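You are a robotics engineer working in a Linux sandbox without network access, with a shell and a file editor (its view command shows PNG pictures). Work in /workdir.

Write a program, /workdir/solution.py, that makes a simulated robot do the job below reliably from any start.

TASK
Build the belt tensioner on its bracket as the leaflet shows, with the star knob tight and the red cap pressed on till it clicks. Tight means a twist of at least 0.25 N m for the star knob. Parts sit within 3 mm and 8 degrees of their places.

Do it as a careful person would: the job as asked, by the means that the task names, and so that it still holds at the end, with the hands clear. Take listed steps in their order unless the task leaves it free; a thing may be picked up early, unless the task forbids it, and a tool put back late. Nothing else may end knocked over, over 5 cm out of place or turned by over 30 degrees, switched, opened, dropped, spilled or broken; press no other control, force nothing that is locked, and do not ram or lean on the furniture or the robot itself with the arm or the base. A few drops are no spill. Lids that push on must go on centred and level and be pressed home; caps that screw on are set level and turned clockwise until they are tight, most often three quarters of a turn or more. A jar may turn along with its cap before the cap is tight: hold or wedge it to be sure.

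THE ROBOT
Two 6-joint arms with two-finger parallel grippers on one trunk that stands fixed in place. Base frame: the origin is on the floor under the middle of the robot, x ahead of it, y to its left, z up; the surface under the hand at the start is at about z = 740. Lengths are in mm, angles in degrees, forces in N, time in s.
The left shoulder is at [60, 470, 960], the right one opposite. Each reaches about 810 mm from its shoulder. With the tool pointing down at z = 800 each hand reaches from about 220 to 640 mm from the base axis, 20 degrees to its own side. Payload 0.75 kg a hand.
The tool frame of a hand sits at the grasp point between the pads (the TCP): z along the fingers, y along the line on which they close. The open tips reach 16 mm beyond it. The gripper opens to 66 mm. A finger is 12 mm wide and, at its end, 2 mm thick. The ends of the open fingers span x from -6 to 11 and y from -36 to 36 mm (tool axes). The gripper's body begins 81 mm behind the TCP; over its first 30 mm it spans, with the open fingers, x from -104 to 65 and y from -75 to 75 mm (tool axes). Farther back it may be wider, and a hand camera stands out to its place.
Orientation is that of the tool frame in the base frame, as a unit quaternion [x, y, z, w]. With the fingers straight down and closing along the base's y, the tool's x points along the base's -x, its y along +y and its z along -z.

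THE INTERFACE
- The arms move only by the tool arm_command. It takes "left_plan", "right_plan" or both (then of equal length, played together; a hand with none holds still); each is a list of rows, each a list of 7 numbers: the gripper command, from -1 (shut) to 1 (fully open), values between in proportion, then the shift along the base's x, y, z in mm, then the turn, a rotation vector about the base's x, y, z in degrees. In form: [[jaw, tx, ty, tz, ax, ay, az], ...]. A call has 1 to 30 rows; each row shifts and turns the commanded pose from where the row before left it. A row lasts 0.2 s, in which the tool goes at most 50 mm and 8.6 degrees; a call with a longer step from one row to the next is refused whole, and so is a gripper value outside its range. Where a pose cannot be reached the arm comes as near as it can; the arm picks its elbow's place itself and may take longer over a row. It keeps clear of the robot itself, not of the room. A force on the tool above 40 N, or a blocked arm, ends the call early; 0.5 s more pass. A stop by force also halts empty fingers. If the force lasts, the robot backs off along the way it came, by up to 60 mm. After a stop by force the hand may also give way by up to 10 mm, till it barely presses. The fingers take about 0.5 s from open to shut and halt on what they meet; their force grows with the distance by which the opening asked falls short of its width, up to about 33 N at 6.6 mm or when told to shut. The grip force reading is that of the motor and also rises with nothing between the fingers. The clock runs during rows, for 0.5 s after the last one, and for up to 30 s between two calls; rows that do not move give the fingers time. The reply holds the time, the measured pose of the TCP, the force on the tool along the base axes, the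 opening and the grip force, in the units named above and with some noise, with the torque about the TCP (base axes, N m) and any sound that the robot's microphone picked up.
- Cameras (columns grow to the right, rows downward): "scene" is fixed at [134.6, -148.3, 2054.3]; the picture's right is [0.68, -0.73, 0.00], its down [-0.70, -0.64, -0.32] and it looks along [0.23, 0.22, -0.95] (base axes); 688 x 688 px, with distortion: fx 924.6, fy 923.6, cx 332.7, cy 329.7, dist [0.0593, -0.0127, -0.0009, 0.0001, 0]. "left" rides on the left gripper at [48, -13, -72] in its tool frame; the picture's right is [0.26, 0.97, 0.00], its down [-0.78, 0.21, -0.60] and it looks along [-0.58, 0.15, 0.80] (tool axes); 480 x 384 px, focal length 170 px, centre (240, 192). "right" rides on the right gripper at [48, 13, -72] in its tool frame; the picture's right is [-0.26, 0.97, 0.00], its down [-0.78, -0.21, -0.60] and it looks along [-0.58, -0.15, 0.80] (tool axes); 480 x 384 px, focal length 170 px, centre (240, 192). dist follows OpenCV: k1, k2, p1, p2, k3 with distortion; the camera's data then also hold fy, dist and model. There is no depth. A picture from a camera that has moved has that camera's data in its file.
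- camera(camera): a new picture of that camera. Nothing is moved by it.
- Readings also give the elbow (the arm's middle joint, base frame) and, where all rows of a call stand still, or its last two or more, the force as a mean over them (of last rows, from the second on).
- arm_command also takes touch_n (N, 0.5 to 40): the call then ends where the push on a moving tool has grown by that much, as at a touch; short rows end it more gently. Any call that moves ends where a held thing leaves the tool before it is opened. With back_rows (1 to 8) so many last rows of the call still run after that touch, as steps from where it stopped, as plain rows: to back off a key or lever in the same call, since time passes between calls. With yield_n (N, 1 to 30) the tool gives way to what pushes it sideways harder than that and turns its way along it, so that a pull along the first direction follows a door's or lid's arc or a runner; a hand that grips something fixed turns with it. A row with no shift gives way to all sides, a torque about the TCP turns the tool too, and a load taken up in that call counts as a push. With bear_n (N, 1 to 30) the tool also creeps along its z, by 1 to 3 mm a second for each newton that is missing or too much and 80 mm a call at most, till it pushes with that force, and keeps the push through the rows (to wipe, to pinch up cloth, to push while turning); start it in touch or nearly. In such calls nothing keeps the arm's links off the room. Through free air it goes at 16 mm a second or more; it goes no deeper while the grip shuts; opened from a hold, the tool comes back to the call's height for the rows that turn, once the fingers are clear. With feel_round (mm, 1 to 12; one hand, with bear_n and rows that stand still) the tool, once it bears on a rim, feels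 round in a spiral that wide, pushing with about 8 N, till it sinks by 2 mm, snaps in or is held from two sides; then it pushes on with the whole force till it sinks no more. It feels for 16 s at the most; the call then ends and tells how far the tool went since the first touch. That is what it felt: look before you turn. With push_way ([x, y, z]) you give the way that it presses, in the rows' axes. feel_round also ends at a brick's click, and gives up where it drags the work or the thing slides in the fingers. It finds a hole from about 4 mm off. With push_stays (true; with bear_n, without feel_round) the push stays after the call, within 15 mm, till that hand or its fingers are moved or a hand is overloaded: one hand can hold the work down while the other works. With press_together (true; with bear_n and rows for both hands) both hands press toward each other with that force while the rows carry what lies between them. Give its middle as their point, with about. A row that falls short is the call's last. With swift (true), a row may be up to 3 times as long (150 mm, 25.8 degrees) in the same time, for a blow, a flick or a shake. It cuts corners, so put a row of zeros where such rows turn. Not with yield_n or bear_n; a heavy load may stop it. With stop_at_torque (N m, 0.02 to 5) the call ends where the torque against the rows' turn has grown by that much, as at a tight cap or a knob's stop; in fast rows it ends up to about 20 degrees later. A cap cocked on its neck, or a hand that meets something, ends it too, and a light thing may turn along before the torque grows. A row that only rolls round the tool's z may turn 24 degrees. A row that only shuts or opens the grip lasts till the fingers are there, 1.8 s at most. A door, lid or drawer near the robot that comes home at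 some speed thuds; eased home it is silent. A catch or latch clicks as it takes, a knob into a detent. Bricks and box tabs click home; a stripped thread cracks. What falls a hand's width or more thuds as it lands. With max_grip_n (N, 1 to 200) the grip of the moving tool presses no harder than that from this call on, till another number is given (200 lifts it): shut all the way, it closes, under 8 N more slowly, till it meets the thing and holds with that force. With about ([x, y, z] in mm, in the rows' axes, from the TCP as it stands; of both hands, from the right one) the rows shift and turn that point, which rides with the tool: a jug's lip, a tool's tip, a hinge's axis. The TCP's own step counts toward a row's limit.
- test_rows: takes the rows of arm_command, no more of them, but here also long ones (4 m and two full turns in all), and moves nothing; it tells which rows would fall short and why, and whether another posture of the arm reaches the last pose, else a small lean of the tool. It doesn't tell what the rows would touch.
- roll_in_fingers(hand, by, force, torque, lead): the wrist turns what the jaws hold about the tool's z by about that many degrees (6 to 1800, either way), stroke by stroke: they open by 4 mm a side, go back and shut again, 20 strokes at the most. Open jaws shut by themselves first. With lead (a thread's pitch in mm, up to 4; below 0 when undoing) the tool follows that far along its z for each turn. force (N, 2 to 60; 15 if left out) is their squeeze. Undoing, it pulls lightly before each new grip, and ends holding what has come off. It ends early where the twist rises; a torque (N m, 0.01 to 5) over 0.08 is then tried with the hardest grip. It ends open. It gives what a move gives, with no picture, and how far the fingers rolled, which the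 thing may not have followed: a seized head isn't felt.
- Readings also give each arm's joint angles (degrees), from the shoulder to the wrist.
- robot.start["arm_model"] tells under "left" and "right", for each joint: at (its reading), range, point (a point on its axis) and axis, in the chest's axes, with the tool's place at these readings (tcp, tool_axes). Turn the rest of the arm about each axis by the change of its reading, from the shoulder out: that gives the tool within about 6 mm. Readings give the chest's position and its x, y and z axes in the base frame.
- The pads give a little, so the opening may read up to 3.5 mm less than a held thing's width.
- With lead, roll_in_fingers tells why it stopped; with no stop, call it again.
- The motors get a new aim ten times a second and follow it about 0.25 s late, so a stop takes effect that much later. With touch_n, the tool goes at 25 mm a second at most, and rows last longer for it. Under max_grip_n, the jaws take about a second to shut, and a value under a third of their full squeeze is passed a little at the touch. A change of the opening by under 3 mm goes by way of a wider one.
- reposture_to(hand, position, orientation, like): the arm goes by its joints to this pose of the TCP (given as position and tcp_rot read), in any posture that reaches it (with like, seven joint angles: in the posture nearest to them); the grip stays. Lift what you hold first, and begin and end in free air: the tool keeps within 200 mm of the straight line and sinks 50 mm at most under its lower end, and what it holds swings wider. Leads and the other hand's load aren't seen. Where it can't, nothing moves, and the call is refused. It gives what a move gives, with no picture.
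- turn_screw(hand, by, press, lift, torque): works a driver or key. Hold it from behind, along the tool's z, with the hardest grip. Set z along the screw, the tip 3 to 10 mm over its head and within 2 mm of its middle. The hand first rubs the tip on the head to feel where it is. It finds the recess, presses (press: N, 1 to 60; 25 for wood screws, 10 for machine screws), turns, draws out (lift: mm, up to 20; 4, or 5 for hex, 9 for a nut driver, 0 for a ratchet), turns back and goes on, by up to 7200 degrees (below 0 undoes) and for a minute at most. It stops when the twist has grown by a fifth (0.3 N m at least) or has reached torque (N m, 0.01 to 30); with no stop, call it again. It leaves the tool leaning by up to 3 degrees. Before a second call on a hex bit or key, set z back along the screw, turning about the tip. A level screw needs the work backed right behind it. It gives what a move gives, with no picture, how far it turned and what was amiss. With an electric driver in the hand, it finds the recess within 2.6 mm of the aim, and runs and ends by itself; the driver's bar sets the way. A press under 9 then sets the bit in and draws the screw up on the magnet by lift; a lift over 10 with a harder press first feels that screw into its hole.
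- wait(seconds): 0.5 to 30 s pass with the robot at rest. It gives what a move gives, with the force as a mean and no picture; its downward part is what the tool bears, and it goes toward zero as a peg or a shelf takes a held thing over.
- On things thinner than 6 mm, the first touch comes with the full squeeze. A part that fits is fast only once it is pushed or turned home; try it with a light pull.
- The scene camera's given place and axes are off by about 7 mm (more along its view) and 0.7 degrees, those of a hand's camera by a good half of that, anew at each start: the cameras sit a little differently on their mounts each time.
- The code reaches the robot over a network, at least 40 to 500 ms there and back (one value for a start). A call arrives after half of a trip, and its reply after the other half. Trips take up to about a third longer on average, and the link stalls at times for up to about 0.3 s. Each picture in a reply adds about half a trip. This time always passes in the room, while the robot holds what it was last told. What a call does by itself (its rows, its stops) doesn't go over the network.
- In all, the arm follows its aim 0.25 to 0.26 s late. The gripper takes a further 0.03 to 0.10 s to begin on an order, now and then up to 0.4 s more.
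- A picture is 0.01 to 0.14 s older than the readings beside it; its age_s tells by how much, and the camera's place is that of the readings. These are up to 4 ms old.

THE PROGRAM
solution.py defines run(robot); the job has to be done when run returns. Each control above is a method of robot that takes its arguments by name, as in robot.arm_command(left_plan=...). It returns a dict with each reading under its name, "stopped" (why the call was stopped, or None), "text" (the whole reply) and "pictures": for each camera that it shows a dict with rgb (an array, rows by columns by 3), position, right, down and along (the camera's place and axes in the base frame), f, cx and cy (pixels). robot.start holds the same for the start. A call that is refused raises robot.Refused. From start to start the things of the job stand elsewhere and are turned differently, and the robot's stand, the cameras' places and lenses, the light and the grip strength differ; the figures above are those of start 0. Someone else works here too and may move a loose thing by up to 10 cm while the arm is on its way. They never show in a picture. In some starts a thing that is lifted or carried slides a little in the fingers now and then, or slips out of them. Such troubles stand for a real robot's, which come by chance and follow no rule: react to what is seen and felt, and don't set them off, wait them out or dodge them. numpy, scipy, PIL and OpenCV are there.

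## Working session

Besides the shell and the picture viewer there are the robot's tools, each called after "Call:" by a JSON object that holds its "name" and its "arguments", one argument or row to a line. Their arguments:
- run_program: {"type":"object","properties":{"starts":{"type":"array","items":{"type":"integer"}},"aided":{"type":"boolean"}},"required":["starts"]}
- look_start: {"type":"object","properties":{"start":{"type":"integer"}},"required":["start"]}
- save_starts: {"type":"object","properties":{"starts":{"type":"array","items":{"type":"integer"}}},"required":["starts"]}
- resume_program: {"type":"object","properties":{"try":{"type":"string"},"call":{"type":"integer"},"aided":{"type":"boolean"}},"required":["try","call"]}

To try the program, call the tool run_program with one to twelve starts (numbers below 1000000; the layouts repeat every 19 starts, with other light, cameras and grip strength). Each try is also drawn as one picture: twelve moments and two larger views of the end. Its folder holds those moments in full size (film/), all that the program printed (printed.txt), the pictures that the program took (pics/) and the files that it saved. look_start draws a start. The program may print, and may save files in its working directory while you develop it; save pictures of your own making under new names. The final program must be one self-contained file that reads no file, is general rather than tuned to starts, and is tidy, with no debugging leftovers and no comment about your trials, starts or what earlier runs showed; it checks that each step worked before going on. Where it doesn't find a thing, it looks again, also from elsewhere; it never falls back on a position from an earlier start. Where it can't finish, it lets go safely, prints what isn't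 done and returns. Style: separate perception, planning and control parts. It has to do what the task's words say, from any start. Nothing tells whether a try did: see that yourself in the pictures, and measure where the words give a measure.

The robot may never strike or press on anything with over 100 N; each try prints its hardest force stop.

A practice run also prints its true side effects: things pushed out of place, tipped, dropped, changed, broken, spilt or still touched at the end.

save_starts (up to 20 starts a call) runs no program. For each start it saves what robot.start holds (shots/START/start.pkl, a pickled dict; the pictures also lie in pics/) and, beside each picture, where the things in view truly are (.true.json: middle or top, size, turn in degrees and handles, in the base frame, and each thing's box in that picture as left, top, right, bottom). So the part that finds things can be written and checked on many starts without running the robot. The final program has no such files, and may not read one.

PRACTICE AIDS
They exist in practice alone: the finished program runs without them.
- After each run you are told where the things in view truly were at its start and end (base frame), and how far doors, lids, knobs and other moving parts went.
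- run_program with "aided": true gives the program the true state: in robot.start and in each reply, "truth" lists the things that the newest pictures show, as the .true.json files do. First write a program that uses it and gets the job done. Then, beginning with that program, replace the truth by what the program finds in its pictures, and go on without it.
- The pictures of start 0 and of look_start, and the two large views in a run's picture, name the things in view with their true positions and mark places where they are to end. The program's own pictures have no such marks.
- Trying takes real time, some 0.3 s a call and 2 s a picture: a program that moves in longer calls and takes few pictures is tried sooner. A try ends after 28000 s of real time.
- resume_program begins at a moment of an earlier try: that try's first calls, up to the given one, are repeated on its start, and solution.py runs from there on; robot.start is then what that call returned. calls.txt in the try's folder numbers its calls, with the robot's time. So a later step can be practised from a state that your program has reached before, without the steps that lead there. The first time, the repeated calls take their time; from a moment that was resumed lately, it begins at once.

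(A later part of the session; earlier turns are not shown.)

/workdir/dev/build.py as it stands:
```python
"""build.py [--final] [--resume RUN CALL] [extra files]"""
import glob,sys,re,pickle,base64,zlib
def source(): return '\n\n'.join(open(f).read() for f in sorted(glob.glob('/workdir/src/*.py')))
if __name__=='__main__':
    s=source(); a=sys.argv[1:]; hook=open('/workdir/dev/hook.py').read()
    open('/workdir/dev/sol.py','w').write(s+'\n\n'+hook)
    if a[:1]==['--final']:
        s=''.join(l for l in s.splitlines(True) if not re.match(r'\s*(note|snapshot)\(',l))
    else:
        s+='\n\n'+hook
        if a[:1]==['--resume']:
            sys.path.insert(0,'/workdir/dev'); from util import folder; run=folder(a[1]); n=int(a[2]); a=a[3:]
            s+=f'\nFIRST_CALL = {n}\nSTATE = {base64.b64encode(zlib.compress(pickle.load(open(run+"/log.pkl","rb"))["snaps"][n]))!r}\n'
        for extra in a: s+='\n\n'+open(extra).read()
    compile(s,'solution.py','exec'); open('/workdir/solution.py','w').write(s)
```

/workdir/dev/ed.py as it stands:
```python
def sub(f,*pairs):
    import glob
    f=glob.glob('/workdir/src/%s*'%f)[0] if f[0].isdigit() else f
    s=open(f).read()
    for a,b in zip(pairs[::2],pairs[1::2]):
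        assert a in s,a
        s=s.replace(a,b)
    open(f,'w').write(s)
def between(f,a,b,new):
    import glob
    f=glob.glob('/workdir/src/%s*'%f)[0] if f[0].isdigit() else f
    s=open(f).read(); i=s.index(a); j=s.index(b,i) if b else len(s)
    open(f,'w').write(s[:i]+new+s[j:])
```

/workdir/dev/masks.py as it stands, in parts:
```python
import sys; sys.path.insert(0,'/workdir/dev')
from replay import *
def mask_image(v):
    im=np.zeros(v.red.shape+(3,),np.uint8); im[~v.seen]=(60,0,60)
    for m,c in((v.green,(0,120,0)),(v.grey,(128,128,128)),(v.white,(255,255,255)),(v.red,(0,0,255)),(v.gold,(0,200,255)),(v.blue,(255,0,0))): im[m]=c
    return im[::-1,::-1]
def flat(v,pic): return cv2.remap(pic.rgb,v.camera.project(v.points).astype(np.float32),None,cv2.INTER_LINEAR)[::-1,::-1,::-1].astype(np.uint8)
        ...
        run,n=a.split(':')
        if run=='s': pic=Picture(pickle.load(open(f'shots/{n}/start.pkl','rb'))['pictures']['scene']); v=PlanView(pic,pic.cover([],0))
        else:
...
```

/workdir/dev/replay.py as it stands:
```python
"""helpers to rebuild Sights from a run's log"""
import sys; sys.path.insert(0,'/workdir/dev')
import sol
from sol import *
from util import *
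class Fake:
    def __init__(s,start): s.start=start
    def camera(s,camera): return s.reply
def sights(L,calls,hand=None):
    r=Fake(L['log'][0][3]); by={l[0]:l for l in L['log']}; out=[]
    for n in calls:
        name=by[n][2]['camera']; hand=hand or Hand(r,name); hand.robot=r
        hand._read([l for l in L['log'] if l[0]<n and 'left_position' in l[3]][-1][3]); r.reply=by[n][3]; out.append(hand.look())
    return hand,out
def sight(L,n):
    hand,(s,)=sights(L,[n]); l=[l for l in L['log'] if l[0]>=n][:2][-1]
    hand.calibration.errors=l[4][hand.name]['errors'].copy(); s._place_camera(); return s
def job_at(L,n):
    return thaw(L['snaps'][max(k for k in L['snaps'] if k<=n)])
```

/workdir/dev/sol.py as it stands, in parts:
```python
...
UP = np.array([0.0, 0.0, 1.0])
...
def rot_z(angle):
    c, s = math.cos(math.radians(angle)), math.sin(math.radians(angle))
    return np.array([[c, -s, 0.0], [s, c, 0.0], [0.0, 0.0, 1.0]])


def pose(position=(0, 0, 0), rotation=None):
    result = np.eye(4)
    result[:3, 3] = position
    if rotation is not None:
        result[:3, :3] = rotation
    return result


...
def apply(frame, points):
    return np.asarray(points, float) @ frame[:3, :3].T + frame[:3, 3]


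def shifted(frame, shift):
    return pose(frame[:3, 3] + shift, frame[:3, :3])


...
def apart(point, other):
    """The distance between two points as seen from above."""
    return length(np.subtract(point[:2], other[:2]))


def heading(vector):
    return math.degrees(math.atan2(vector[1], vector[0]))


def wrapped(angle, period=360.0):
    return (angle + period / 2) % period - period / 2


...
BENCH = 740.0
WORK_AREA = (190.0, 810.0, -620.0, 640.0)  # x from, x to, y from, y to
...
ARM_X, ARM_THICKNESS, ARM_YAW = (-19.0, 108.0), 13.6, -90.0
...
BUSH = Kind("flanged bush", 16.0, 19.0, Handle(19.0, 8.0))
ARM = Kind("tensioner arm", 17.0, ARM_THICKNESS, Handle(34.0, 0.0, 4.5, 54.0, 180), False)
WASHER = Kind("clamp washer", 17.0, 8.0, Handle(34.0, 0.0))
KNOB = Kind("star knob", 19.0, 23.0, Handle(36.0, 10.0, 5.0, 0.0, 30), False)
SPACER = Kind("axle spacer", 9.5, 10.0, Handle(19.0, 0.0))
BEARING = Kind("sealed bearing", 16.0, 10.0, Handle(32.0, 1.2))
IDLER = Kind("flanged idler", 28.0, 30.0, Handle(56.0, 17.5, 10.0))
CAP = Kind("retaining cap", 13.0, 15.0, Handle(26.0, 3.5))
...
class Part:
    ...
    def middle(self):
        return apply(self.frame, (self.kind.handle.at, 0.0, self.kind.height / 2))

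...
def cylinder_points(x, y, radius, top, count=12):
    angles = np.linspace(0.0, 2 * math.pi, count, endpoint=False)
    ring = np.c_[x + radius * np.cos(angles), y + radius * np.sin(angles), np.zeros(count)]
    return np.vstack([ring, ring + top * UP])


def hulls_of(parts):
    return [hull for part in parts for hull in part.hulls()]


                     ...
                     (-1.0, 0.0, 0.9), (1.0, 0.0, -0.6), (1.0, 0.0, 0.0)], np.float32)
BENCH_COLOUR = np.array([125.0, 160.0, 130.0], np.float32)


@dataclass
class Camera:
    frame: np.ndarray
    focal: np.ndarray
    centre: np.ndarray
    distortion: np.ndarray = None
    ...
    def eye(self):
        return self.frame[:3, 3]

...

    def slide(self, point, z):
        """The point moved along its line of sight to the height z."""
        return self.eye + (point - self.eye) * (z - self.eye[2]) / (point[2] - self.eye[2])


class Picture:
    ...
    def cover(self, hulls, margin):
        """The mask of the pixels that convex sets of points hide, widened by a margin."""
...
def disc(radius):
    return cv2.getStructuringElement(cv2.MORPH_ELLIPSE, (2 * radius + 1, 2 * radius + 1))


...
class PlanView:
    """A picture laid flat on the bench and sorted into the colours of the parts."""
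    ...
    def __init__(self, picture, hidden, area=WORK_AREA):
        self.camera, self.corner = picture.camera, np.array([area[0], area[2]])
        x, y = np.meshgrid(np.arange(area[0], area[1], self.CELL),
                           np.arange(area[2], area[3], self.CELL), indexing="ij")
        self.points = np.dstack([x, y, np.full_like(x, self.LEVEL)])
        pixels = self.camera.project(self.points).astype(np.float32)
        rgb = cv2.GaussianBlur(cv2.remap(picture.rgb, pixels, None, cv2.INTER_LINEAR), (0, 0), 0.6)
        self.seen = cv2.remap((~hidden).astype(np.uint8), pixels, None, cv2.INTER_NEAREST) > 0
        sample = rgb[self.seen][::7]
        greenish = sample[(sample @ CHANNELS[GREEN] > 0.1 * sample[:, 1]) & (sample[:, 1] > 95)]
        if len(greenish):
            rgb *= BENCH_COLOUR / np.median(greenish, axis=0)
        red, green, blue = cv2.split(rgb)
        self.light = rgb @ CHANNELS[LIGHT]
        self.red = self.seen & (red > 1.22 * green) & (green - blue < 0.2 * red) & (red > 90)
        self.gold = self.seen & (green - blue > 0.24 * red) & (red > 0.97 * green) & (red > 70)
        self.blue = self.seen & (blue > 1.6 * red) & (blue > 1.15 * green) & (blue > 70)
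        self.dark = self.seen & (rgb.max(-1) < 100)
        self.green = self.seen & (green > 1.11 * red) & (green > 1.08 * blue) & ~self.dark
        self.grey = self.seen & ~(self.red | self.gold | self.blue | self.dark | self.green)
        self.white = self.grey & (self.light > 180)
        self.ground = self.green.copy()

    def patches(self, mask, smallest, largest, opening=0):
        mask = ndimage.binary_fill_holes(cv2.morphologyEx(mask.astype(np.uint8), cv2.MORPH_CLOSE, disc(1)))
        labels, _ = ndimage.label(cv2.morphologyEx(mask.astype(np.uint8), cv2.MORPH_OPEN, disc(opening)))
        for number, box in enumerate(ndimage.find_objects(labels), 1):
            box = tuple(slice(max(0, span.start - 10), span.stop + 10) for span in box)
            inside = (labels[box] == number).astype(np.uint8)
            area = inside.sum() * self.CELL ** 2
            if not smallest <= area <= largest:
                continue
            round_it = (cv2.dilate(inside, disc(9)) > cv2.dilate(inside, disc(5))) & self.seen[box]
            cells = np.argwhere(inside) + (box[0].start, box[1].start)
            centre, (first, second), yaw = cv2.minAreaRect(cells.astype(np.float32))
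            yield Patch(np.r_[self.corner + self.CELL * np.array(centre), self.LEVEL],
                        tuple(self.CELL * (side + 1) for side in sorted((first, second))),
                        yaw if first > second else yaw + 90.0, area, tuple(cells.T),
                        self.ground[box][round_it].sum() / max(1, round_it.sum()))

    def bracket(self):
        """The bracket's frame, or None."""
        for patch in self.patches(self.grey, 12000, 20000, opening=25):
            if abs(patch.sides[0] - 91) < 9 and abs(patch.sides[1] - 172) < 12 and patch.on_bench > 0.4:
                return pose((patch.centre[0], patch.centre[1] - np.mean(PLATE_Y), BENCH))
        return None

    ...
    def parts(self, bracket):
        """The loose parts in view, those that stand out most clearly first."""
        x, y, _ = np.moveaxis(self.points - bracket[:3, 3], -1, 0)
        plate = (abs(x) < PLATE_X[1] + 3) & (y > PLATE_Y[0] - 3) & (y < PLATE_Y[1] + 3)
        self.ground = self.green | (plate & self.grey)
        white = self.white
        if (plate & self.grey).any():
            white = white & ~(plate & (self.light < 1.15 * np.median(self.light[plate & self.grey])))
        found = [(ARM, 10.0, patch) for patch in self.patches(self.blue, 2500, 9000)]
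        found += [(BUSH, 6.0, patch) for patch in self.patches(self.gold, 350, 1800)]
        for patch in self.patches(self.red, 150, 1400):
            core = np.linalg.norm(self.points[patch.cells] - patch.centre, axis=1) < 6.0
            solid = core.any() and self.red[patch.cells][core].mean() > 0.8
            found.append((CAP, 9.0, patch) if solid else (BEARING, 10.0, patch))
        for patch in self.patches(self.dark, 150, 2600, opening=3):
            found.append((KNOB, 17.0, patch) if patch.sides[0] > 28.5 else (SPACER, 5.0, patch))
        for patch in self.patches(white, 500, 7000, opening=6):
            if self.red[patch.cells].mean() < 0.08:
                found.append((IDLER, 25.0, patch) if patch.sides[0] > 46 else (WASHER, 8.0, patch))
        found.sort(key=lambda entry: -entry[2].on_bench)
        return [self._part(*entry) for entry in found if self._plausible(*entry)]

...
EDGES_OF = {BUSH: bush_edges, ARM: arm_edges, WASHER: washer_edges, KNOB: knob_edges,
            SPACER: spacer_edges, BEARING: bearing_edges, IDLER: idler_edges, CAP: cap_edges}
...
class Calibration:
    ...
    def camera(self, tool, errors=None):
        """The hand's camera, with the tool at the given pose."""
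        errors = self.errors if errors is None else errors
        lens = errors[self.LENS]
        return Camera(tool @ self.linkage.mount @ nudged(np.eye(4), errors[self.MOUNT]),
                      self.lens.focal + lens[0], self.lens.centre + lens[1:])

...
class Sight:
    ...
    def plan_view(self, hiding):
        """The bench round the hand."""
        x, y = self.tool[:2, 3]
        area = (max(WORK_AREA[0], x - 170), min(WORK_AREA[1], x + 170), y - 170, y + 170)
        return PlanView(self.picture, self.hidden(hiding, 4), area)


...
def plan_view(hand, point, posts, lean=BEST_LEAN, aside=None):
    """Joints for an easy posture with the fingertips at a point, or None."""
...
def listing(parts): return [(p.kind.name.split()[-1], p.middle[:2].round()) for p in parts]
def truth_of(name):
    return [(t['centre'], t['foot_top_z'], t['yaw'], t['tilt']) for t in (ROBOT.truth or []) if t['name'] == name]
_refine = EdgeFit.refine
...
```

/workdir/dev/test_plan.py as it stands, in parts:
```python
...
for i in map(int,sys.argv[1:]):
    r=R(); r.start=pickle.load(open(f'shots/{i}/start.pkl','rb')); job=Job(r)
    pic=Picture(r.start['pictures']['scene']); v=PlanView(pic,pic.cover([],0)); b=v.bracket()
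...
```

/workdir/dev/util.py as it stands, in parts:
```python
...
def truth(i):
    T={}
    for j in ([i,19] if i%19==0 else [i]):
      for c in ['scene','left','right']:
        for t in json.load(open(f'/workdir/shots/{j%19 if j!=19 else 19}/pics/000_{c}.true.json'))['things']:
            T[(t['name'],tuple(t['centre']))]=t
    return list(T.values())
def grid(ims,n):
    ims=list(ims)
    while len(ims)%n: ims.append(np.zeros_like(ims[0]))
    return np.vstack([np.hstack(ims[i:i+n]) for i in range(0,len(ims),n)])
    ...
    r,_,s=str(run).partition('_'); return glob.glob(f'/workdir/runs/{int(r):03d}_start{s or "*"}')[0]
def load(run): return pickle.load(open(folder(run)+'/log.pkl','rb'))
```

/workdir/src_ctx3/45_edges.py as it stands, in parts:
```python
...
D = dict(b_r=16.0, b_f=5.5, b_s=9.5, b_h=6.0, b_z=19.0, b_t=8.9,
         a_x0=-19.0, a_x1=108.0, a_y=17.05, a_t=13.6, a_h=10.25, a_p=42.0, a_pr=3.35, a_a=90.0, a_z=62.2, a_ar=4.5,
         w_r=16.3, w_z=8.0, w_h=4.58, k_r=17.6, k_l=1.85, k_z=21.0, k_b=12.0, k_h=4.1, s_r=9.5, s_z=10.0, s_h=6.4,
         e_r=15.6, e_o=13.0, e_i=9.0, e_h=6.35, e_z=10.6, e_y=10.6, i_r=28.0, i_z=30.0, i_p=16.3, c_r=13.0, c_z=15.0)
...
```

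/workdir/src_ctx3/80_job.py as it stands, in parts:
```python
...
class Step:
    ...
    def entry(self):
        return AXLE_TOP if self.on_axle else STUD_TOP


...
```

View /workdir/view/a.png

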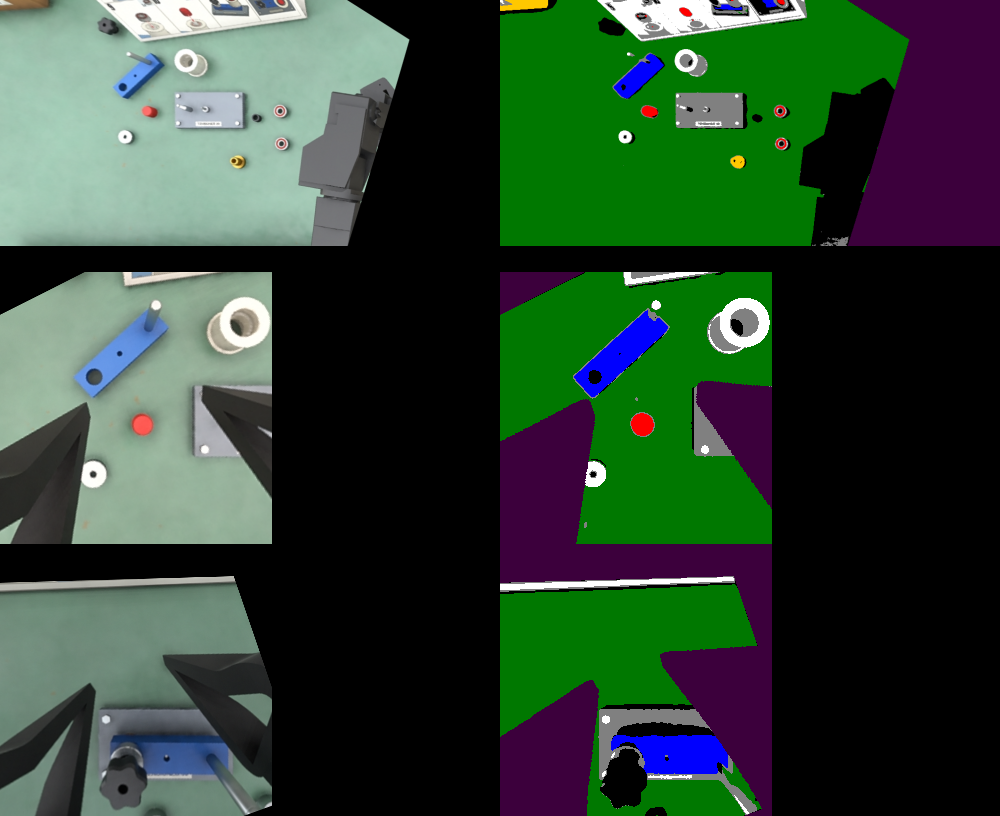

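```bash
cd /workdir && cat > /tmp/e.py <<'EOF'
import sys; sys.path.insert(0,'/workdir/dev')
from ed import *
between('40','        found = [(ARM, 10.0','','''        found = [(ARM, patch) for patch in self.patches(self.blue, 2500, 12000)]
        found += [(BUSH, patch) for patch in self.patches(self.gold, 350, 2500)]
        for patch in self.patches(self.red, 150, 1800):
            core = np.linalg.norm(self.points[patch.cells] - patch.centre, axis=1) < 6.0
            found.append((CAP if core.any() and self.red[patch.cells][core].mean() > 0.8 else BEARING, patch))
        for patch in self.patches(self.dark, 150, 3500, opening=3):
            found.append((KNOB if patch.sides[0] > 28.5 else SPACER, patch))
        for patch in self.patches(white, 500, 9000, opening=6):
            if self.red[patch.cells].mean() < 0.08:
                found.append((IDLER if patch.sides[0] > 46 else WASHER, patch))
        found.sort(key=lambda entry: -entry[1].on_bench)
        parts = [self._part(kind, patch) for kind, patch in found if patch.on_bench > 0.4]
        return [part for part in parts if part]

    def _rectangle(self, frame, points):
        """The middle and the sides of the patch that a body would make."""
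        centre, sides, _ = cv2.minAreaRect(self.camera.slide(apply(frame, points), self.LEVEL)[:, :2].astype("f"))
        return np.r_[centre, self.LEVEL], np.sort(sides)

    def _part(self, kind, patch):
        """The part that would make a patch, with or without its walls; None if the size is wrong."""
        ways = []
        for yaw in (0, 180) if kind is ARM else (0,):
            frame, body = pose(np.r_[patch.centre[:2], BENCH], rot_z(patch.yaw + yaw)), COLOURED_BODY[kind]
            for points in body, body[body[:, 2] == body[:, 2].max()] if kind in (WASHER, IDLER) else body:
                for _ in range(2):
                    centre, sides = self._rectangle(frame, points)
                    frame = shifted(frame, patch.centre - centre)
                excess = (patch.sides - sides) / (6.0 + np.array([0.08, 0.16]) * sides)
                hole = self.camera.slide(frame[:3, 3] + kind.height * UP, self.LEVEL)
                light = self.light[np.linalg.norm(self.points - hole, axis=-1) < 8.0].sum() if kind is ARM else 0
                ways.append((light, abs(excess - 0.2).max(), frame))
        _, misfit, frame = min(ways, key=lambda way: way[:2])
        return Part(kind, frame) if misfit < 1.0 else None
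''')
sub('40','''        """The point moved along its line of sight to the height z."""
        return self.eye + (point - self.eye) * (z - self.eye[2]) / (point[2] - self.eye[2])''','''        """The points moved along their lines of sight to the height z."""
        return self.eye + (points - self.eye) * (z - self.eye[2]) / (points[..., 2:] - self.eye[2])''','def slide(self, point, z)','def slide(self, points, z)',
'''BENCH_COLOUR = np.array([125.0, 160.0, 130.0], np.float32)
''','''BENCH_COLOUR = np.array([125.0, 160.0, 130.0], np.float32)
COLOURED_BODY = {
    **{kind: cylinder_points(0.0, 0.0, kind.radius, kind.height, 24) for kind in (WASHER, SPACER, IDLER, CAP)},
    BUSH: np.vstack([cylinder_points(0.0, 0.0, 16.0, 5.5, 24), cylinder_points(0.0, 0.0, 9.5, BUSH.height)]),
    KNOB: np.vstack([cylinder_points(0.0, 0.0, 18.5, 10.0, 24) + 12 * UP, cylinder_points(0.0, 0.0, 9.0, 12.0)]),
    BEARING: cylinder_points(0.0, 0.0, 13.0, 0.0, 24) + BEARING.height * UP,
    ARM: np.array(list(itertools.product(ARM_X, (-17.0, 17.0), (0.0, ARM_THICKNESS))))}
''','''        self.dark = self.seen & (rgb.max(-1) < 100)
        self.green = self.seen & (green > 1.11 * red) & (green > 1.08 * blue) & ~self.dark
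''','''        self.green = self.seen & (green > 1.08 * red + 5) & (green > 1.05 * blue + 5) & (green > 55)
        self.dark = self.seen & (rgb.max(-1) < 100) & ~self.green
''')
EOF
python3 /tmp/e.py && python3 dev/build.py && cat > dev/test_scene.py <<'EOF'
import sys,time,glob; sys.path.insert(0,'/workdir/dev')
from sol import *
from util import *
from masks import mask_image, flat
ims=[]; tot=0
def crop(v,pic,xy,txt):
    r,c=((np.array(xy[:2])-v.corner)/v.CELL).astype(int); r=v.red.shape[0]-r; c=v.red.shape[1]-c
    if not (0<=r<v.red.shape[0] and 0<=c<v.red.shape[1]): return
    im=np.vstack([cv2.resize(np.pad(a,((40,40),(40,40),(0,0)))[r:r+80,c:c+80],(120,120)) for a in (flat(v,pic),mask_image(v))]); cv2.putText(im,txt,(2,12),0,.4,(0,0,0),3); cv2.putText(im,txt,(2,12),0,.4,(0,255,255)); ims.append(im)
def cases():
    for i in list(range(20))+list(range(100,160)):
        o=pickle.load(open(f'shots/{i}/start.pkl','rb')); yield i,o['pictures']['scene'],[x for x in json.load(open(f'shots/{i}/pics/000_scene.true.json'))['things'] if 'box' in x],o
    for d in sorted(glob.glob('runs/029*')):
        l=[l for l in pickle.load(open(d+'/log.pkl','rb'))['log'] if l[2].get('camera')=='scene'][0]; yield d[-2:]+'r',l[3]['pictures']['scene'],l[3]['truth'],None
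for i,shot,T,o in cases():
    pic=Picture(shot); v=PlanView(pic,pic.cover([],0)); b=v.bracket()
    P=v.parts(b if b is not None else pose((0,0,0))); s=''; used=[]; D=[]
    for p in P:
        m=[x for x in T if x['name']==p.kind.name and apart(p.middle,x['centre'])<45]
        if m:
            used.append(m[0]['centre']); D.append(p.middle[:2]-m[0]['centre'][:2])
            if p.kind is ARM and abs(wrapped(heading(p.frame[:3,0])-m[0]['yaw']))>6: s+=' yaw%d'%wrapped(heading(p.frame[:3,0])-m[0]['yaw'])
        else: s+=' FALSE:%s'%(p.kind.name.split()[-1]); crop(v,pic,p.middle,f'{i} F {p.kind.name.split()[-1]}')
    d=np.median(D,axis=0) if D else np.zeros(2)
    for x in T:
        tot+=1
        if x['centre'] in used: continue
        near=np.linalg.norm(v.points[...,:2]-x['centre'][:2]-d,axis=-1); R=max(x['size'][:2])/2
        if v.dark[(near>R+6)&(near<R+12)].mean()>0.15: continue
        s+=' MISS:'+x['name'].split()[-1]; crop(v,pic,x['centre'][:2]+d,f"{i} M {x['name'].split()[-1]}")
    if s or b is None: print(i,'nobracket'*(b is None),s,end=' | ')
print(tot,len(ims)); cv2.imwrite('view/a.png',grid(ims[:40],10))
EOF
python3 dev/test_scene.py
```

```text
0   FALSE:spacer | 3   MISS:spacer | 4 nobracket  | 5   FALSE:idler MISS:bearing MISS:idler | 6 nobracket  | 7   FALSE:spacer MISS:bearing | 8   FALSE:spacer | 13 nobracket  FALSE:spacer | 15 nobracket  | 17 nobracket  | 19 nobracket  FALSE:spacer | 102   FALSE:spacer FALSE:spacer MISS:washer MISS:idler | 103   MISS:idler | 104   FALSE:spacer | 106   FALSE:cap | 109 nobracket  | 111 nobracket  | 112 nobracket  MISS:idler | 113   FALSE:spacer | 114 nobracket  FALSE:knob FALSE:spacer | 116   FALSE:spacer FALSE:spacer | 117   FALSE:spacer | 118   FALSE:spacer | 120 nobracket  FALSE:spacer | 122 nobracket  | 123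 nobracket  | 125   FALSE:spacer FALSE:spacer MISS:washer MISS:idler | 126 nobracket  FALSE:knob | 128 nobracket  | 129   FALSE:bush FALSE:knob | 130 nobracket  | 133 nobracket  | 138   FALSE:spacer | 140   MISS:arm | 141   yaw179 | 145 nobracket  FALSE:knob | 146   FALSE:spacer | 147   MISS:washer | 149   FALSE:spacer | 150 nobracket  | 152 nobracket  | 156   FALSE:spacer | 157   FALSE:spacer | 41r   MISS:spacer | 47r   FALSE:spacer | 814 43
```

View /workdir/view/a.png

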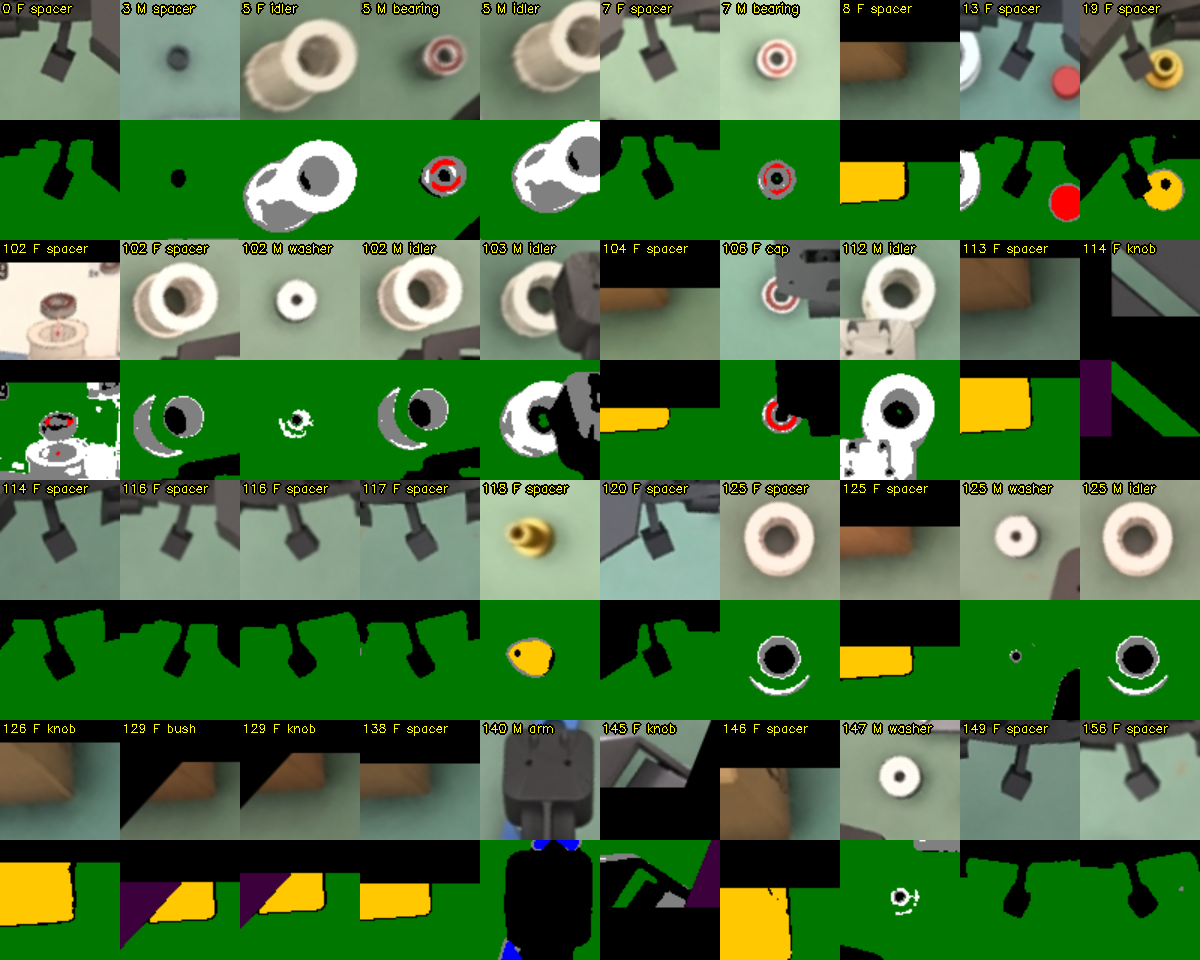

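```bash
cd /workdir && cat > /tmp/e.py <<'EOF'
import sys; sys.path.insert(0,'/workdir/dev')
from ed import *
sub('40','''        if len(greenish):
            rgb *= BENCH_COLOUR / np.median(greenish, axis=0)
''','''        gains = BENCH_COLOUR / np.median(greenish if len(greenish) else [BENCH_COLOUR], axis=0)
        brightest = 255 * gains.min()
        rgb = np.minimum(rgb * gains, brightest)
''','(red > 1.22 * green) & (green - blue < 0.2 * red) & (red > 90)','(red > 1.13 * green + 5) & (green - blue < 0.2 * red) & (red > 80)',
'(rgb.max(-1) < 100) & ~self.green','(rgb.max(-1) < 108) & ~(self.red | self.gold | self.blue | self.green)',
'(self.light > 180)','(self.light > min(180.0, 0.88 * brightest))',
'''        return [part for part in parts if part]
''','''        parts = [part for part in parts if part]
        return [part for part in parts if not any(apart(part.middle, other.position) + part.kind.radius / 2
                                                  < other.kind.radius > part.kind.radius for other in parts)]
''')
EOF
python3 /tmp/e.py && python3 dev/build.py && sed -i 's/pic=Picture(shot); v=PlanView(pic,pic.cover(\[\],0))/pic=Picture(shot); v=PlanView(pic,pic.cover([apply(Hand(Fake(o),h).tool,hand_points(66)) for h in ("left","right")] if o else [],12))/; s/^from masks import mask_image, flat/from masks import mask_image, flat, Fake/; s/if v.dark\[/if (v.dark|~v.seen)[/' dev/test_scene.py && python3 dev/test_scene.py && python3 - <<'EOF'
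import sys; sys.path.insert(0,'/workdir/dev')
from util import *
ims=[cv2.resize(pickle.load(open(f'shots/{i}/start.pkl','rb'))['pictures']['left']['rgb'][:,:,::-1],(120,96),interpolation=cv2.INTER_AREA) for i in range(100,160)]
a=cv2.imread('view/a.png'); cv2.imwrite('view/a.png',np.vstack([a,grid(ims,10)]))
EOF
```

```text
0 nobracket  | 2 nobracket  | 3 nobracket  MISS:spacer | 4 nobracket  | 5   FALSE:idler MISS:idler | 6 nobracket  FALSE:spacer | 7 nobracket  | 8 nobracket  FALSE:spacer | 9 nobracket  | 11 nobracket  | 12 nobracket  | 13 nobracket  | 14 nobracket  | 15 nobracket  | 17 nobracket  | 19 nobracket  | 100 nobracket  | 102 nobracket  | 104   FALSE:spacer | 106 nobracket  | 108   FALSE:spacer | 109 nobracket  FALSE:spacer | 110 nobracket  FALSE:spacer | 111 nobracket  | 112 nobracket  | 113   FALSE:knob | 114 nobracket  FALSE:knob | 115 nobracket  | 116 nobracket  | 117 nobracket  FALSE:spacer | 119 nobracket  | 120 nobracket  | 122 nobracket  | 123 nobracket  | 124 nobracket  | 126 nobracket  | 128 nobracket  | 129   FALSE:bush | 130 nobracket  | 132 nobracket  | 133 nobracket  | 134 nobracket  | 136 nobracket  | 137 nobracket  | 138 nobracket  | 139 nobracket  | 142 nobracket  | 144 nobracket  | 145 nobracket  FALSE:knob | 146 nobracket  | 147 nobracket  | 148 nobracket  | 149 nobracket  FALSE:spacer | 150 nobracket  | 152 nobracket  | 153   FALSE:spacer | 155 nobracket  | 158 nobracket  | 159 nobracket  | 41r   MISS:spacer | 47r   FALSE:spacer | 53r   FALSE:spacer | 814 19
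```

View /workdir/view/a.png

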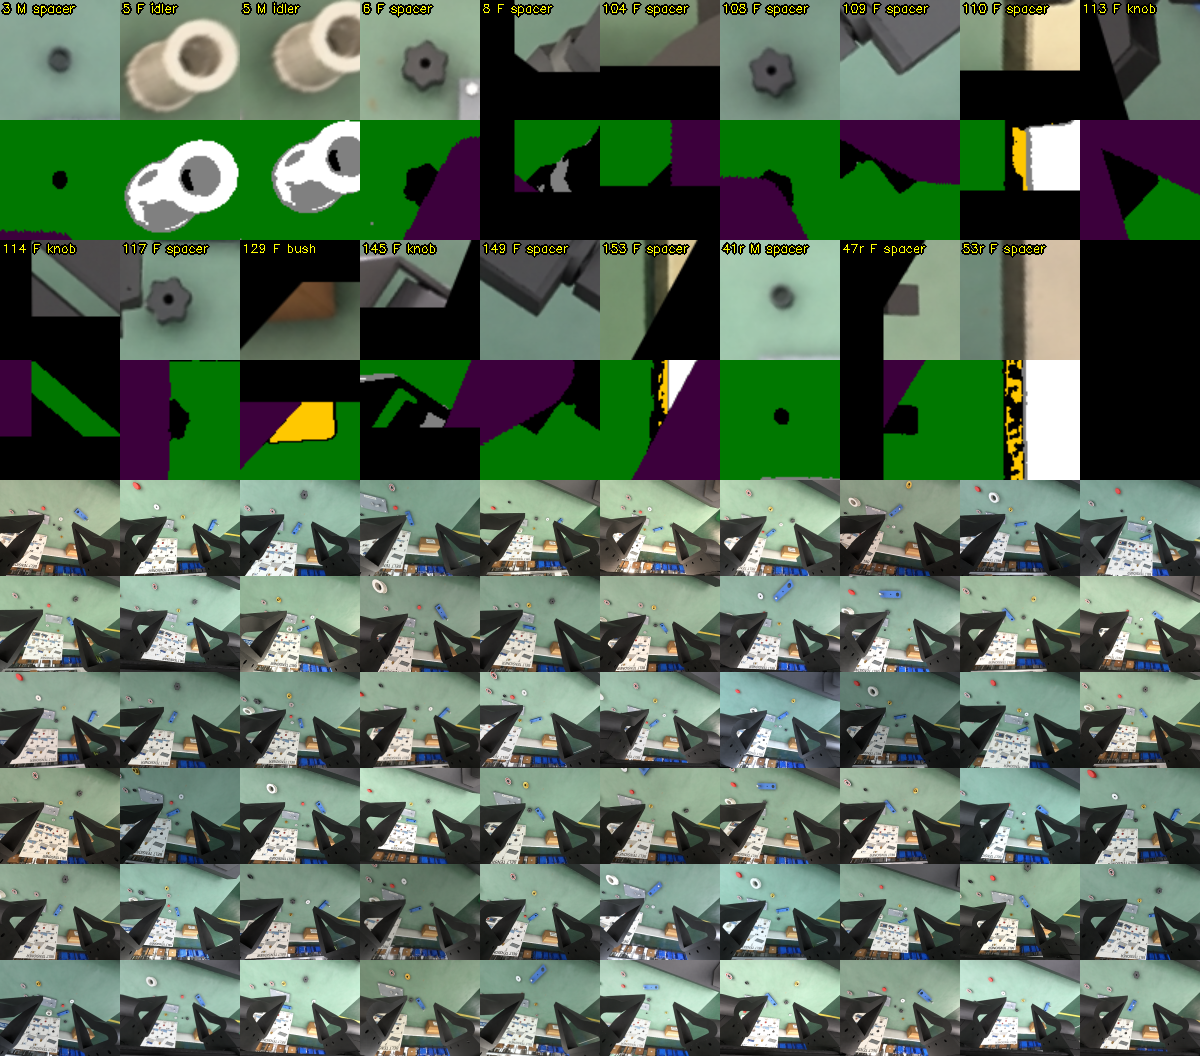

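```bash
cd /workdir && python3 - <<'EOF'
import sys; sys.path.insert(0,'/workdir/dev')
from replay import *
for i in 3,5:
    o=pickle.load(open(f'shots/{i}/start.pkl','rb')); pic=Picture(o['pictures']['scene']); v=PlanView(pic,pic.cover([],0)); print(v.camera.eye, v.bracket()[:3,3])
    print(listing(v.parts(v.bracket()))); print([(t['name'].split()[-1],t['centre'][:2]) for t in truth(i)])
    for p in v.patches(v.dark,50,600,3): print(p.centre,p.sides,p.area,p.on_bench) if p.on_bench>.5 else 0
EOF
```

```text
[ 301.4   65.6 1856.5] [523.12  10.   740.  ]
[('bush', array([545., 271.])), ('bearing', array([ 270., -180.])), ('cap', array([ 359., -197.])), ('washer', array([655., 349.])), ('idler', array([ 501., -254.]))]
[('bush', [539.0, 253.0]), ('arm', [300.0, 23.0]), ('washer', [648.0, 330.0]), ('spacer', [615.0, 17.0]), ('bearing', [389.0, -413.0]), ('idler', [498.0, -267.0]), ('bearing', [268.0, -195.0]), ('knob', [421.0, 20.0]), ('cap', [357.0, -211.0])]
[618.12  31.88 750.  ] (13.624367713928223, 13.624367713928223) 140.625 1.0
[  49.1  912.8 1733.9] [534.15  51.25 740.  ]
[('bush', array([706., 280.])), ('cap', array([440.,  35.])), ('knob', array([589., 218.])), ('washer', array([482., 195.])), ('spacer', array([564., 149.])), ('arm', array([395., 359.])), ('bearing', array([ 551., -221.])), ('idler', array([ 641., -155.]))]
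[('bush', [688.0, 314.0]), ('arm', [382.0, 380.0]), ('washer', [471.0, 231.0]), ('spacer', [549.0, 187.0]), ('bearing', [534.0, -163.0]), ('idler', [611.0, -96.0]), ('bearing', [447.0, -253.0]), ('knob', [574.0, 253.0]), ('cap', [429.0, 78.0])]
[535.  50. 750.] (12.430338859558105, 16.902475357055664) 160.9375 1.0
[561.   152.38 750.  ] (17.461493015289307, 24.728713035583496) 342.1875 0.9974554707379135
```

```bash
cd /workdir && cat > /tmp/e.py <<'EOF'
import sys; sys.path.insert(0,'/workdir/dev')
from ed import *
sub('40','for kind in (WASHER, SPACER, IDLER, CAP)},','for kind in (WASHER, IDLER, CAP)},\n    SPACER: cylinder_points(0.0, 0.0, 8.5, SPACER.height),',
'self.patches(self.dark, 150, 3500, opening=3)','self.patches(self.dark, 100, 3500, opening=3)',
'''            if not smallest <= area <= largest:
                continue
            round_it = (cv2.dilate(inside, disc(9)) > cv2.dilate(inside, disc(5))) & self.seen[box]
            cells = np.argwhere(inside) + (box[0].start, box[1].start)
''','''            if not smallest <= area <= largest:
                continue
            round_it = cv2.dilate(inside, disc(rim)) > cv2.dilate(inside, disc(5))
            ground = np.pad(self.ground, rim)[tuple(slice(span.start, span.stop + 2 * rim) for span in box)]
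            cells = np.argwhere(inside) + (box[0].start - rim, box[1].start - rim)
''','''            box = tuple(slice(max(0, span.start - 10), span.stop + 10) for span in box)
            inside = (labels[box] == number).astype(np.uint8)
''','''            inside = np.pad(labels[box] == number, rim).astype(np.uint8)
''','''area, tuple(cells.T),
                        self.ground[box][round_it].sum() / max(1, round_it.sum()))''','area, tuple(cells.T), ground[round_it].mean())',
'largest, opening=0):','largest, opening=0, rim=9):')
sub('55','''        area = (max(WORK_AREA[0], x - 170), min(WORK_AREA[1], x + 170), y - 170, y + 170)''','''        area = (max(WORK_AREA[0], x - 260), min(WORK_AREA[1], x + 260), y - 260, y + 260)''')
EOF
python3 /tmp/e.py && python3 dev/build.py && python3 dev/test_scene.py | sed 's/[0-9]* nobracket  | //g'; cat > dev/test_hand.py <<'EOF'
import sys,time,glob; sys.path.insert(0,'/workdir/dev')
from masks import *
from collections import Counter
ims=[]; C=Counter(); KN={k.name:k for k in EDGES_OF}; errs=[]
def crop(v,pic,xy,txt):
    r,c=((np.array(xy[:2])-v.corner)/v.CELL).astype(int); r=v.red.shape[0]-r; c=v.red.shape[1]-c
    if not (0<=r<v.red.shape[0] and 0<=c<v.red.shape[1]): return
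    im=np.vstack([cv2.resize(np.pad(a,((50,50),(50,50),(0,0)))[r:r+100,c:c+100],(120,120)) for a in (flat(v,pic),mask_image(v))]); cv2.putText(im,txt,(2,12),0,.36,(0,0,0),3); cv2.putText(im,txt,(2,12),0,.36,(0,255,255)); ims.append(im)
for d in sorted(glob.glob('runs/%03d*'%int(sys.argv[1]))):
    L=pickle.load(open(d+'/log.pkl','rb')); i=d.split('start')[1]; shown=set()
    for l in L['log']:
        if l[2].get('camera') not in ('left','right') or l[0]<12: continue
        job=job_at(L,l[0]); s=sight(L,l[0]); off=s.calibration.errors[21:23]
        if not off.any() or job.bench.bracket is None or s.gap<64: continue
        v=s.plan_view(hulls_of(job.bench.mounted)); P=v.parts(job.bench.bracket); T=l[3]['truth']; used=[]
        for p in P:
            m=[x for x in T if x['name']==p.kind.name and apart(p.middle,x['centre'][:2]+off)<(20 if x['foot_top_z'][0]<742 else 80)]; k=p.kind.name.split()[-1]
            if m:
                used.append(m[0]['centre']); C['ok']+=1
                if m[0]['foot_top_z'][0]<742: errs.append(apart(p.middle,m[0]['centre'][:2]+off))
            else:
                C['F'+k]+=1
                if ('F',k) not in shown: shown.add(('F',k)); crop(v,s.picture,p.middle,f'{i}:{l[0]} F {k}')
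        for x in T:
            if x['centre'] in used or x['foot_top_z'][0]>742: continue
            near=np.linalg.norm(v.points[...,:2]-x['centre'][:2]-off,axis=-1); R=max(x['size'][:2])/2+10; k=x['name'].split()[-1]
            if (v.seen&(near<R)).sum()*v.CELL**2<0.97*math.pi*R*R: continue
            C['M'+k]+=1
            if ('M',k) not in shown: shown.add(('M',k)); crop(v,s.picture,x['centre'][:2]+off,f"{i}:{l[0]} M {k}")
print(C,len(ims),np.percentile(errs,[50,90,99])); cv2.imwrite('view/a.png',grid(ims[:40],10))
EOF
time python3 dev/test_hand.py 29
```

```text
1   FALSE:spacer | 5   FALSE:idler MISS:idler | 108   FALSE:spacer | 109 nobracket  FALSE:spacer | 113   FALSE:spacer | 129   FALSE:bush | 145 nobracket  FALSE:spacer FALSE:knob | 149 nobracket  FALSE:spacer | 153   FALSE:spacer | 39r   FALSE:spacer | 47r   FALSE:spacer | 53r   FALSE:spacer | 814 14Traceback (most recent call last):
  File "/workdir/dev/test_hand.py", line 13, in <module>
    job=job_at(L,l[0]); s=sight(L,l[0]); off=s.calibration.errors[21:23]
  File "/workdir/dev/replay.py", line 19, in job_at
    return thaw(L['snaps'][max(k for k in L['snaps'] if k<=n)])
                           ~~~^^^^^^^^^^^^^^^^^^^^^^^^^^^^^^^
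ValueError: max() iterable argument is empty

real	0m31.182s
user	0m31.063s
sys	0m1.068s
```

View /workdir/view/a.png

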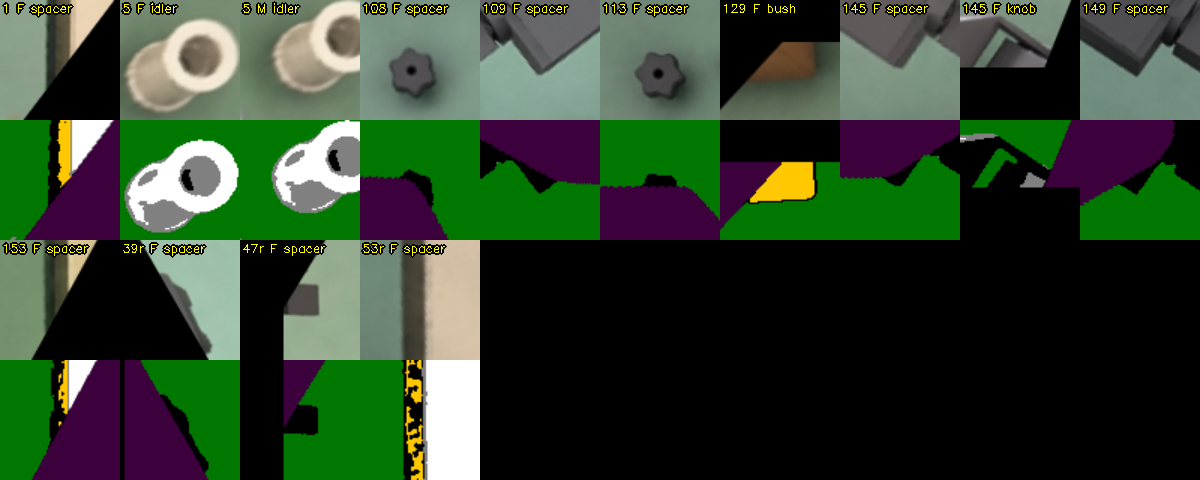

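```bash
cd /workdir && cat > /tmp/e.py <<'EOF'
import sys; sys.path.insert(0,'/workdir/dev')
from ed import *
sub('40','if patch.on_bench > 0.4]','if patch.on_bench > (0.62 if kind is SPACER else 0.45)]')
sub('/workdir/dev/replay.py',"max(k for k in L['snaps'] if k<=n)","max((k for k in L['snaps'] if k<=n),default=min(L['snaps']))")
EOF
python3 /tmp/e.py && python3 dev/build.py && time python3 dev/test_hand.py 29
```

```text
Counter({'ok': 501, 'Midler': 5, 'Fspacer': 3, 'Farm': 2, 'Mwasher': 1, 'Mspacer': 1, 'Mcap': 1, 'Marm': 1}) 12 [ 4.57  9.98 16.36]
real	0m32.184s
user	0m31.970s
sys	0m1.198s
```

View /workdir/view/a.png

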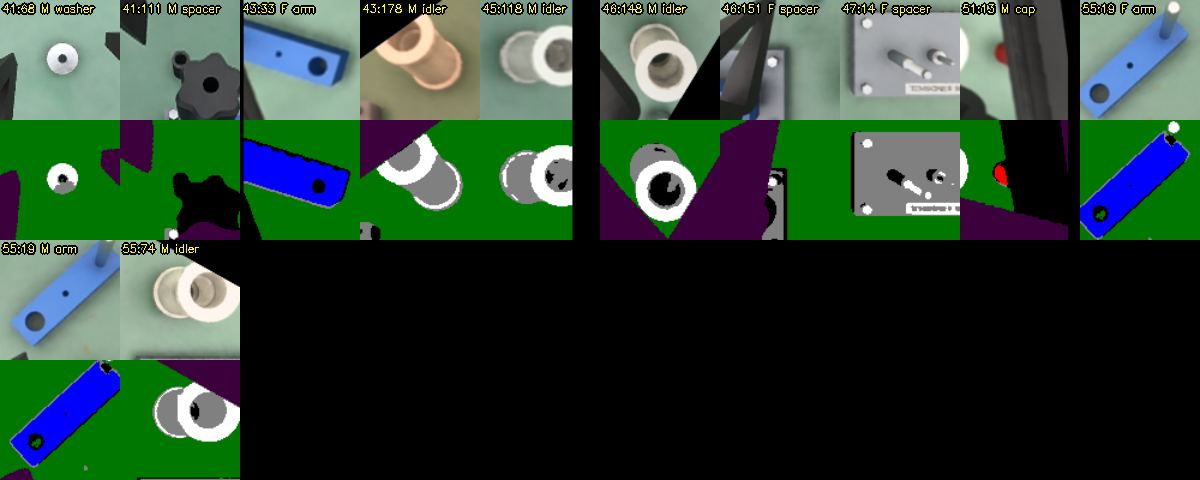

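```bash
cd /workdir && cat > /tmp/e.py <<'EOF'
import sys; sys.path.insert(0,'/workdir/dev')
from ed import *
sub('40','''        for patch in self.patches(white, 500, 9000, opening=6):
            if self.red[patch.cells].mean() < 0.08:
                found.append((IDLER if patch.sides[0] > 46 else WASHER, patch))
''','''        for mask in white, self.grey & ~plate:
            found += [(IDLER if patch.sides[0] > 46 else WASHER, patch)
                      for patch in self.patches(mask, 500, 9000, opening=6) if self.red[patch.cells].mean() < 0.05]
''','''        parts = [part for part in parts if part]
        return [part for part in parts if not any(apart(part.middle, other.position) + part.kind.radius / 2
                                                  < other.kind.radius > part.kind.radius for other in parts)]
''','''        parts = [part for part in parts if part]
        by_size = sorted(parts, key=lambda part: -part.kind.radius)
        return [part for part in parts if all(apart(part.middle, other.position) > other.kind.radius
                                              for other in by_size[:by_size.index(part)])]
''','''                light = self.light[np.linalg.norm(self.points - hole, axis=-1) < 8.0].sum() if kind is ARM else 0
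                ways.append((light, abs(excess - 0.2).max(), frame))
''','''                ways.append((-self._openness(hole) if kind is ARM else 0, abs(excess - 0.2).max(), frame))
''','''    def _part(self, kind, patch):''','''    def _openness(self, hole):
        near = np.linalg.norm(self.points - hole, axis=-1) < 9.5
        return (self.dark | self.green)[near].sum() - self.light[near].sum() / 100

    def _part(self, kind, patch):''')
EOF
python3 /tmp/e.py && python3 dev/build.py && python3 dev/test_hand.py 29;  python3 dev/test_hand.py 28; python3 dev/test_scene.py | sed 's/[0-9]* nobracket  | //g'; cat > dev/slides.py <<'EOF'
import sys,glob,re,numpy as np
for d in sorted(glob.glob('runs/%03d*'%int(sys.argv[1]))):
    out=[];prev=None;name=''
    for l in open(d+'/printed.txt'):
        if '] closed' in l: prev=None
        m=re.match(r'\[\d+\] plan \w+ (\w+)',l)
        if m: name=m[1]
        m=re.match(r'\[(\d+)\] hold (\S+) (\S+) \[(.*)\]',l)
        if m:
            v=np.array(m[4].split(),float); dv=v-(prev if prev is not None else 0)
            if (abs(dv)>((3.5,2,2.5,2,4,4) if prev is None else (1.2,1.2,1.5,1.5,2.5,2.5))).any(): out.append(f"{name}@{m[1]}{'*' if prev is None else ''}{np.round(dv,1).tolist()}".replace(' ',''))
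            prev=v
    print(d.split('start')[1],*out)
EOF
python3 dev/slides.py 29
```

```text
Counter({'ok': 508, 'Fidler': 6, 'Fwasher': 5, 'Fspacer': 3, 'Farm': 2, 'Midler': 2, 'Mspacer': 1, 'Mcap': 1, 'Marm': 1}) 17 [ 4.58 10.09 16.36]
Counter({'ok': 87, 'Fbearing': 3, 'Mbush': 3, 'Mbearing': 3, 'Farm': 3, 'Fwasher': 3, 'Fbush': 2, 'Mspacer': 1}) 9 [ 6.42 15.23 19.88]
3 nobracket  FALSE:washer MISS:bush | 5   FALSE:idler MISS:idler | 6 nobracket  FALSE:washer | 108   FALSE:spacer | 111 nobracket  FALSE:idler | 129   FALSE:bush | 42r   FALSE:washer MISS:bush | 814 10
39 arm@46[-0.3,-0.4,-2.4,-0.2,-0.1,-0.4]
41
42
43 knob@97[1.2,-0.3,-1.8,-1.0,-3.9,0.5] idler@210*[2.5,0.2,0.8,0.4,-4.3,0.0]
44
45
46 knob@91[1.5,-0.5,-6.6,-1.4,-5.3,-0.5] knob@93[-1.6,-0.1,0.2,-0.3,5.1,0.4] idler@207[-1.4,0.0,-1.2,-0.2,-0.8,0.0]
47
49
51
53 spacer@140[-0.0,0.1,-1.5,0.3,0.3,0.0]
55
```

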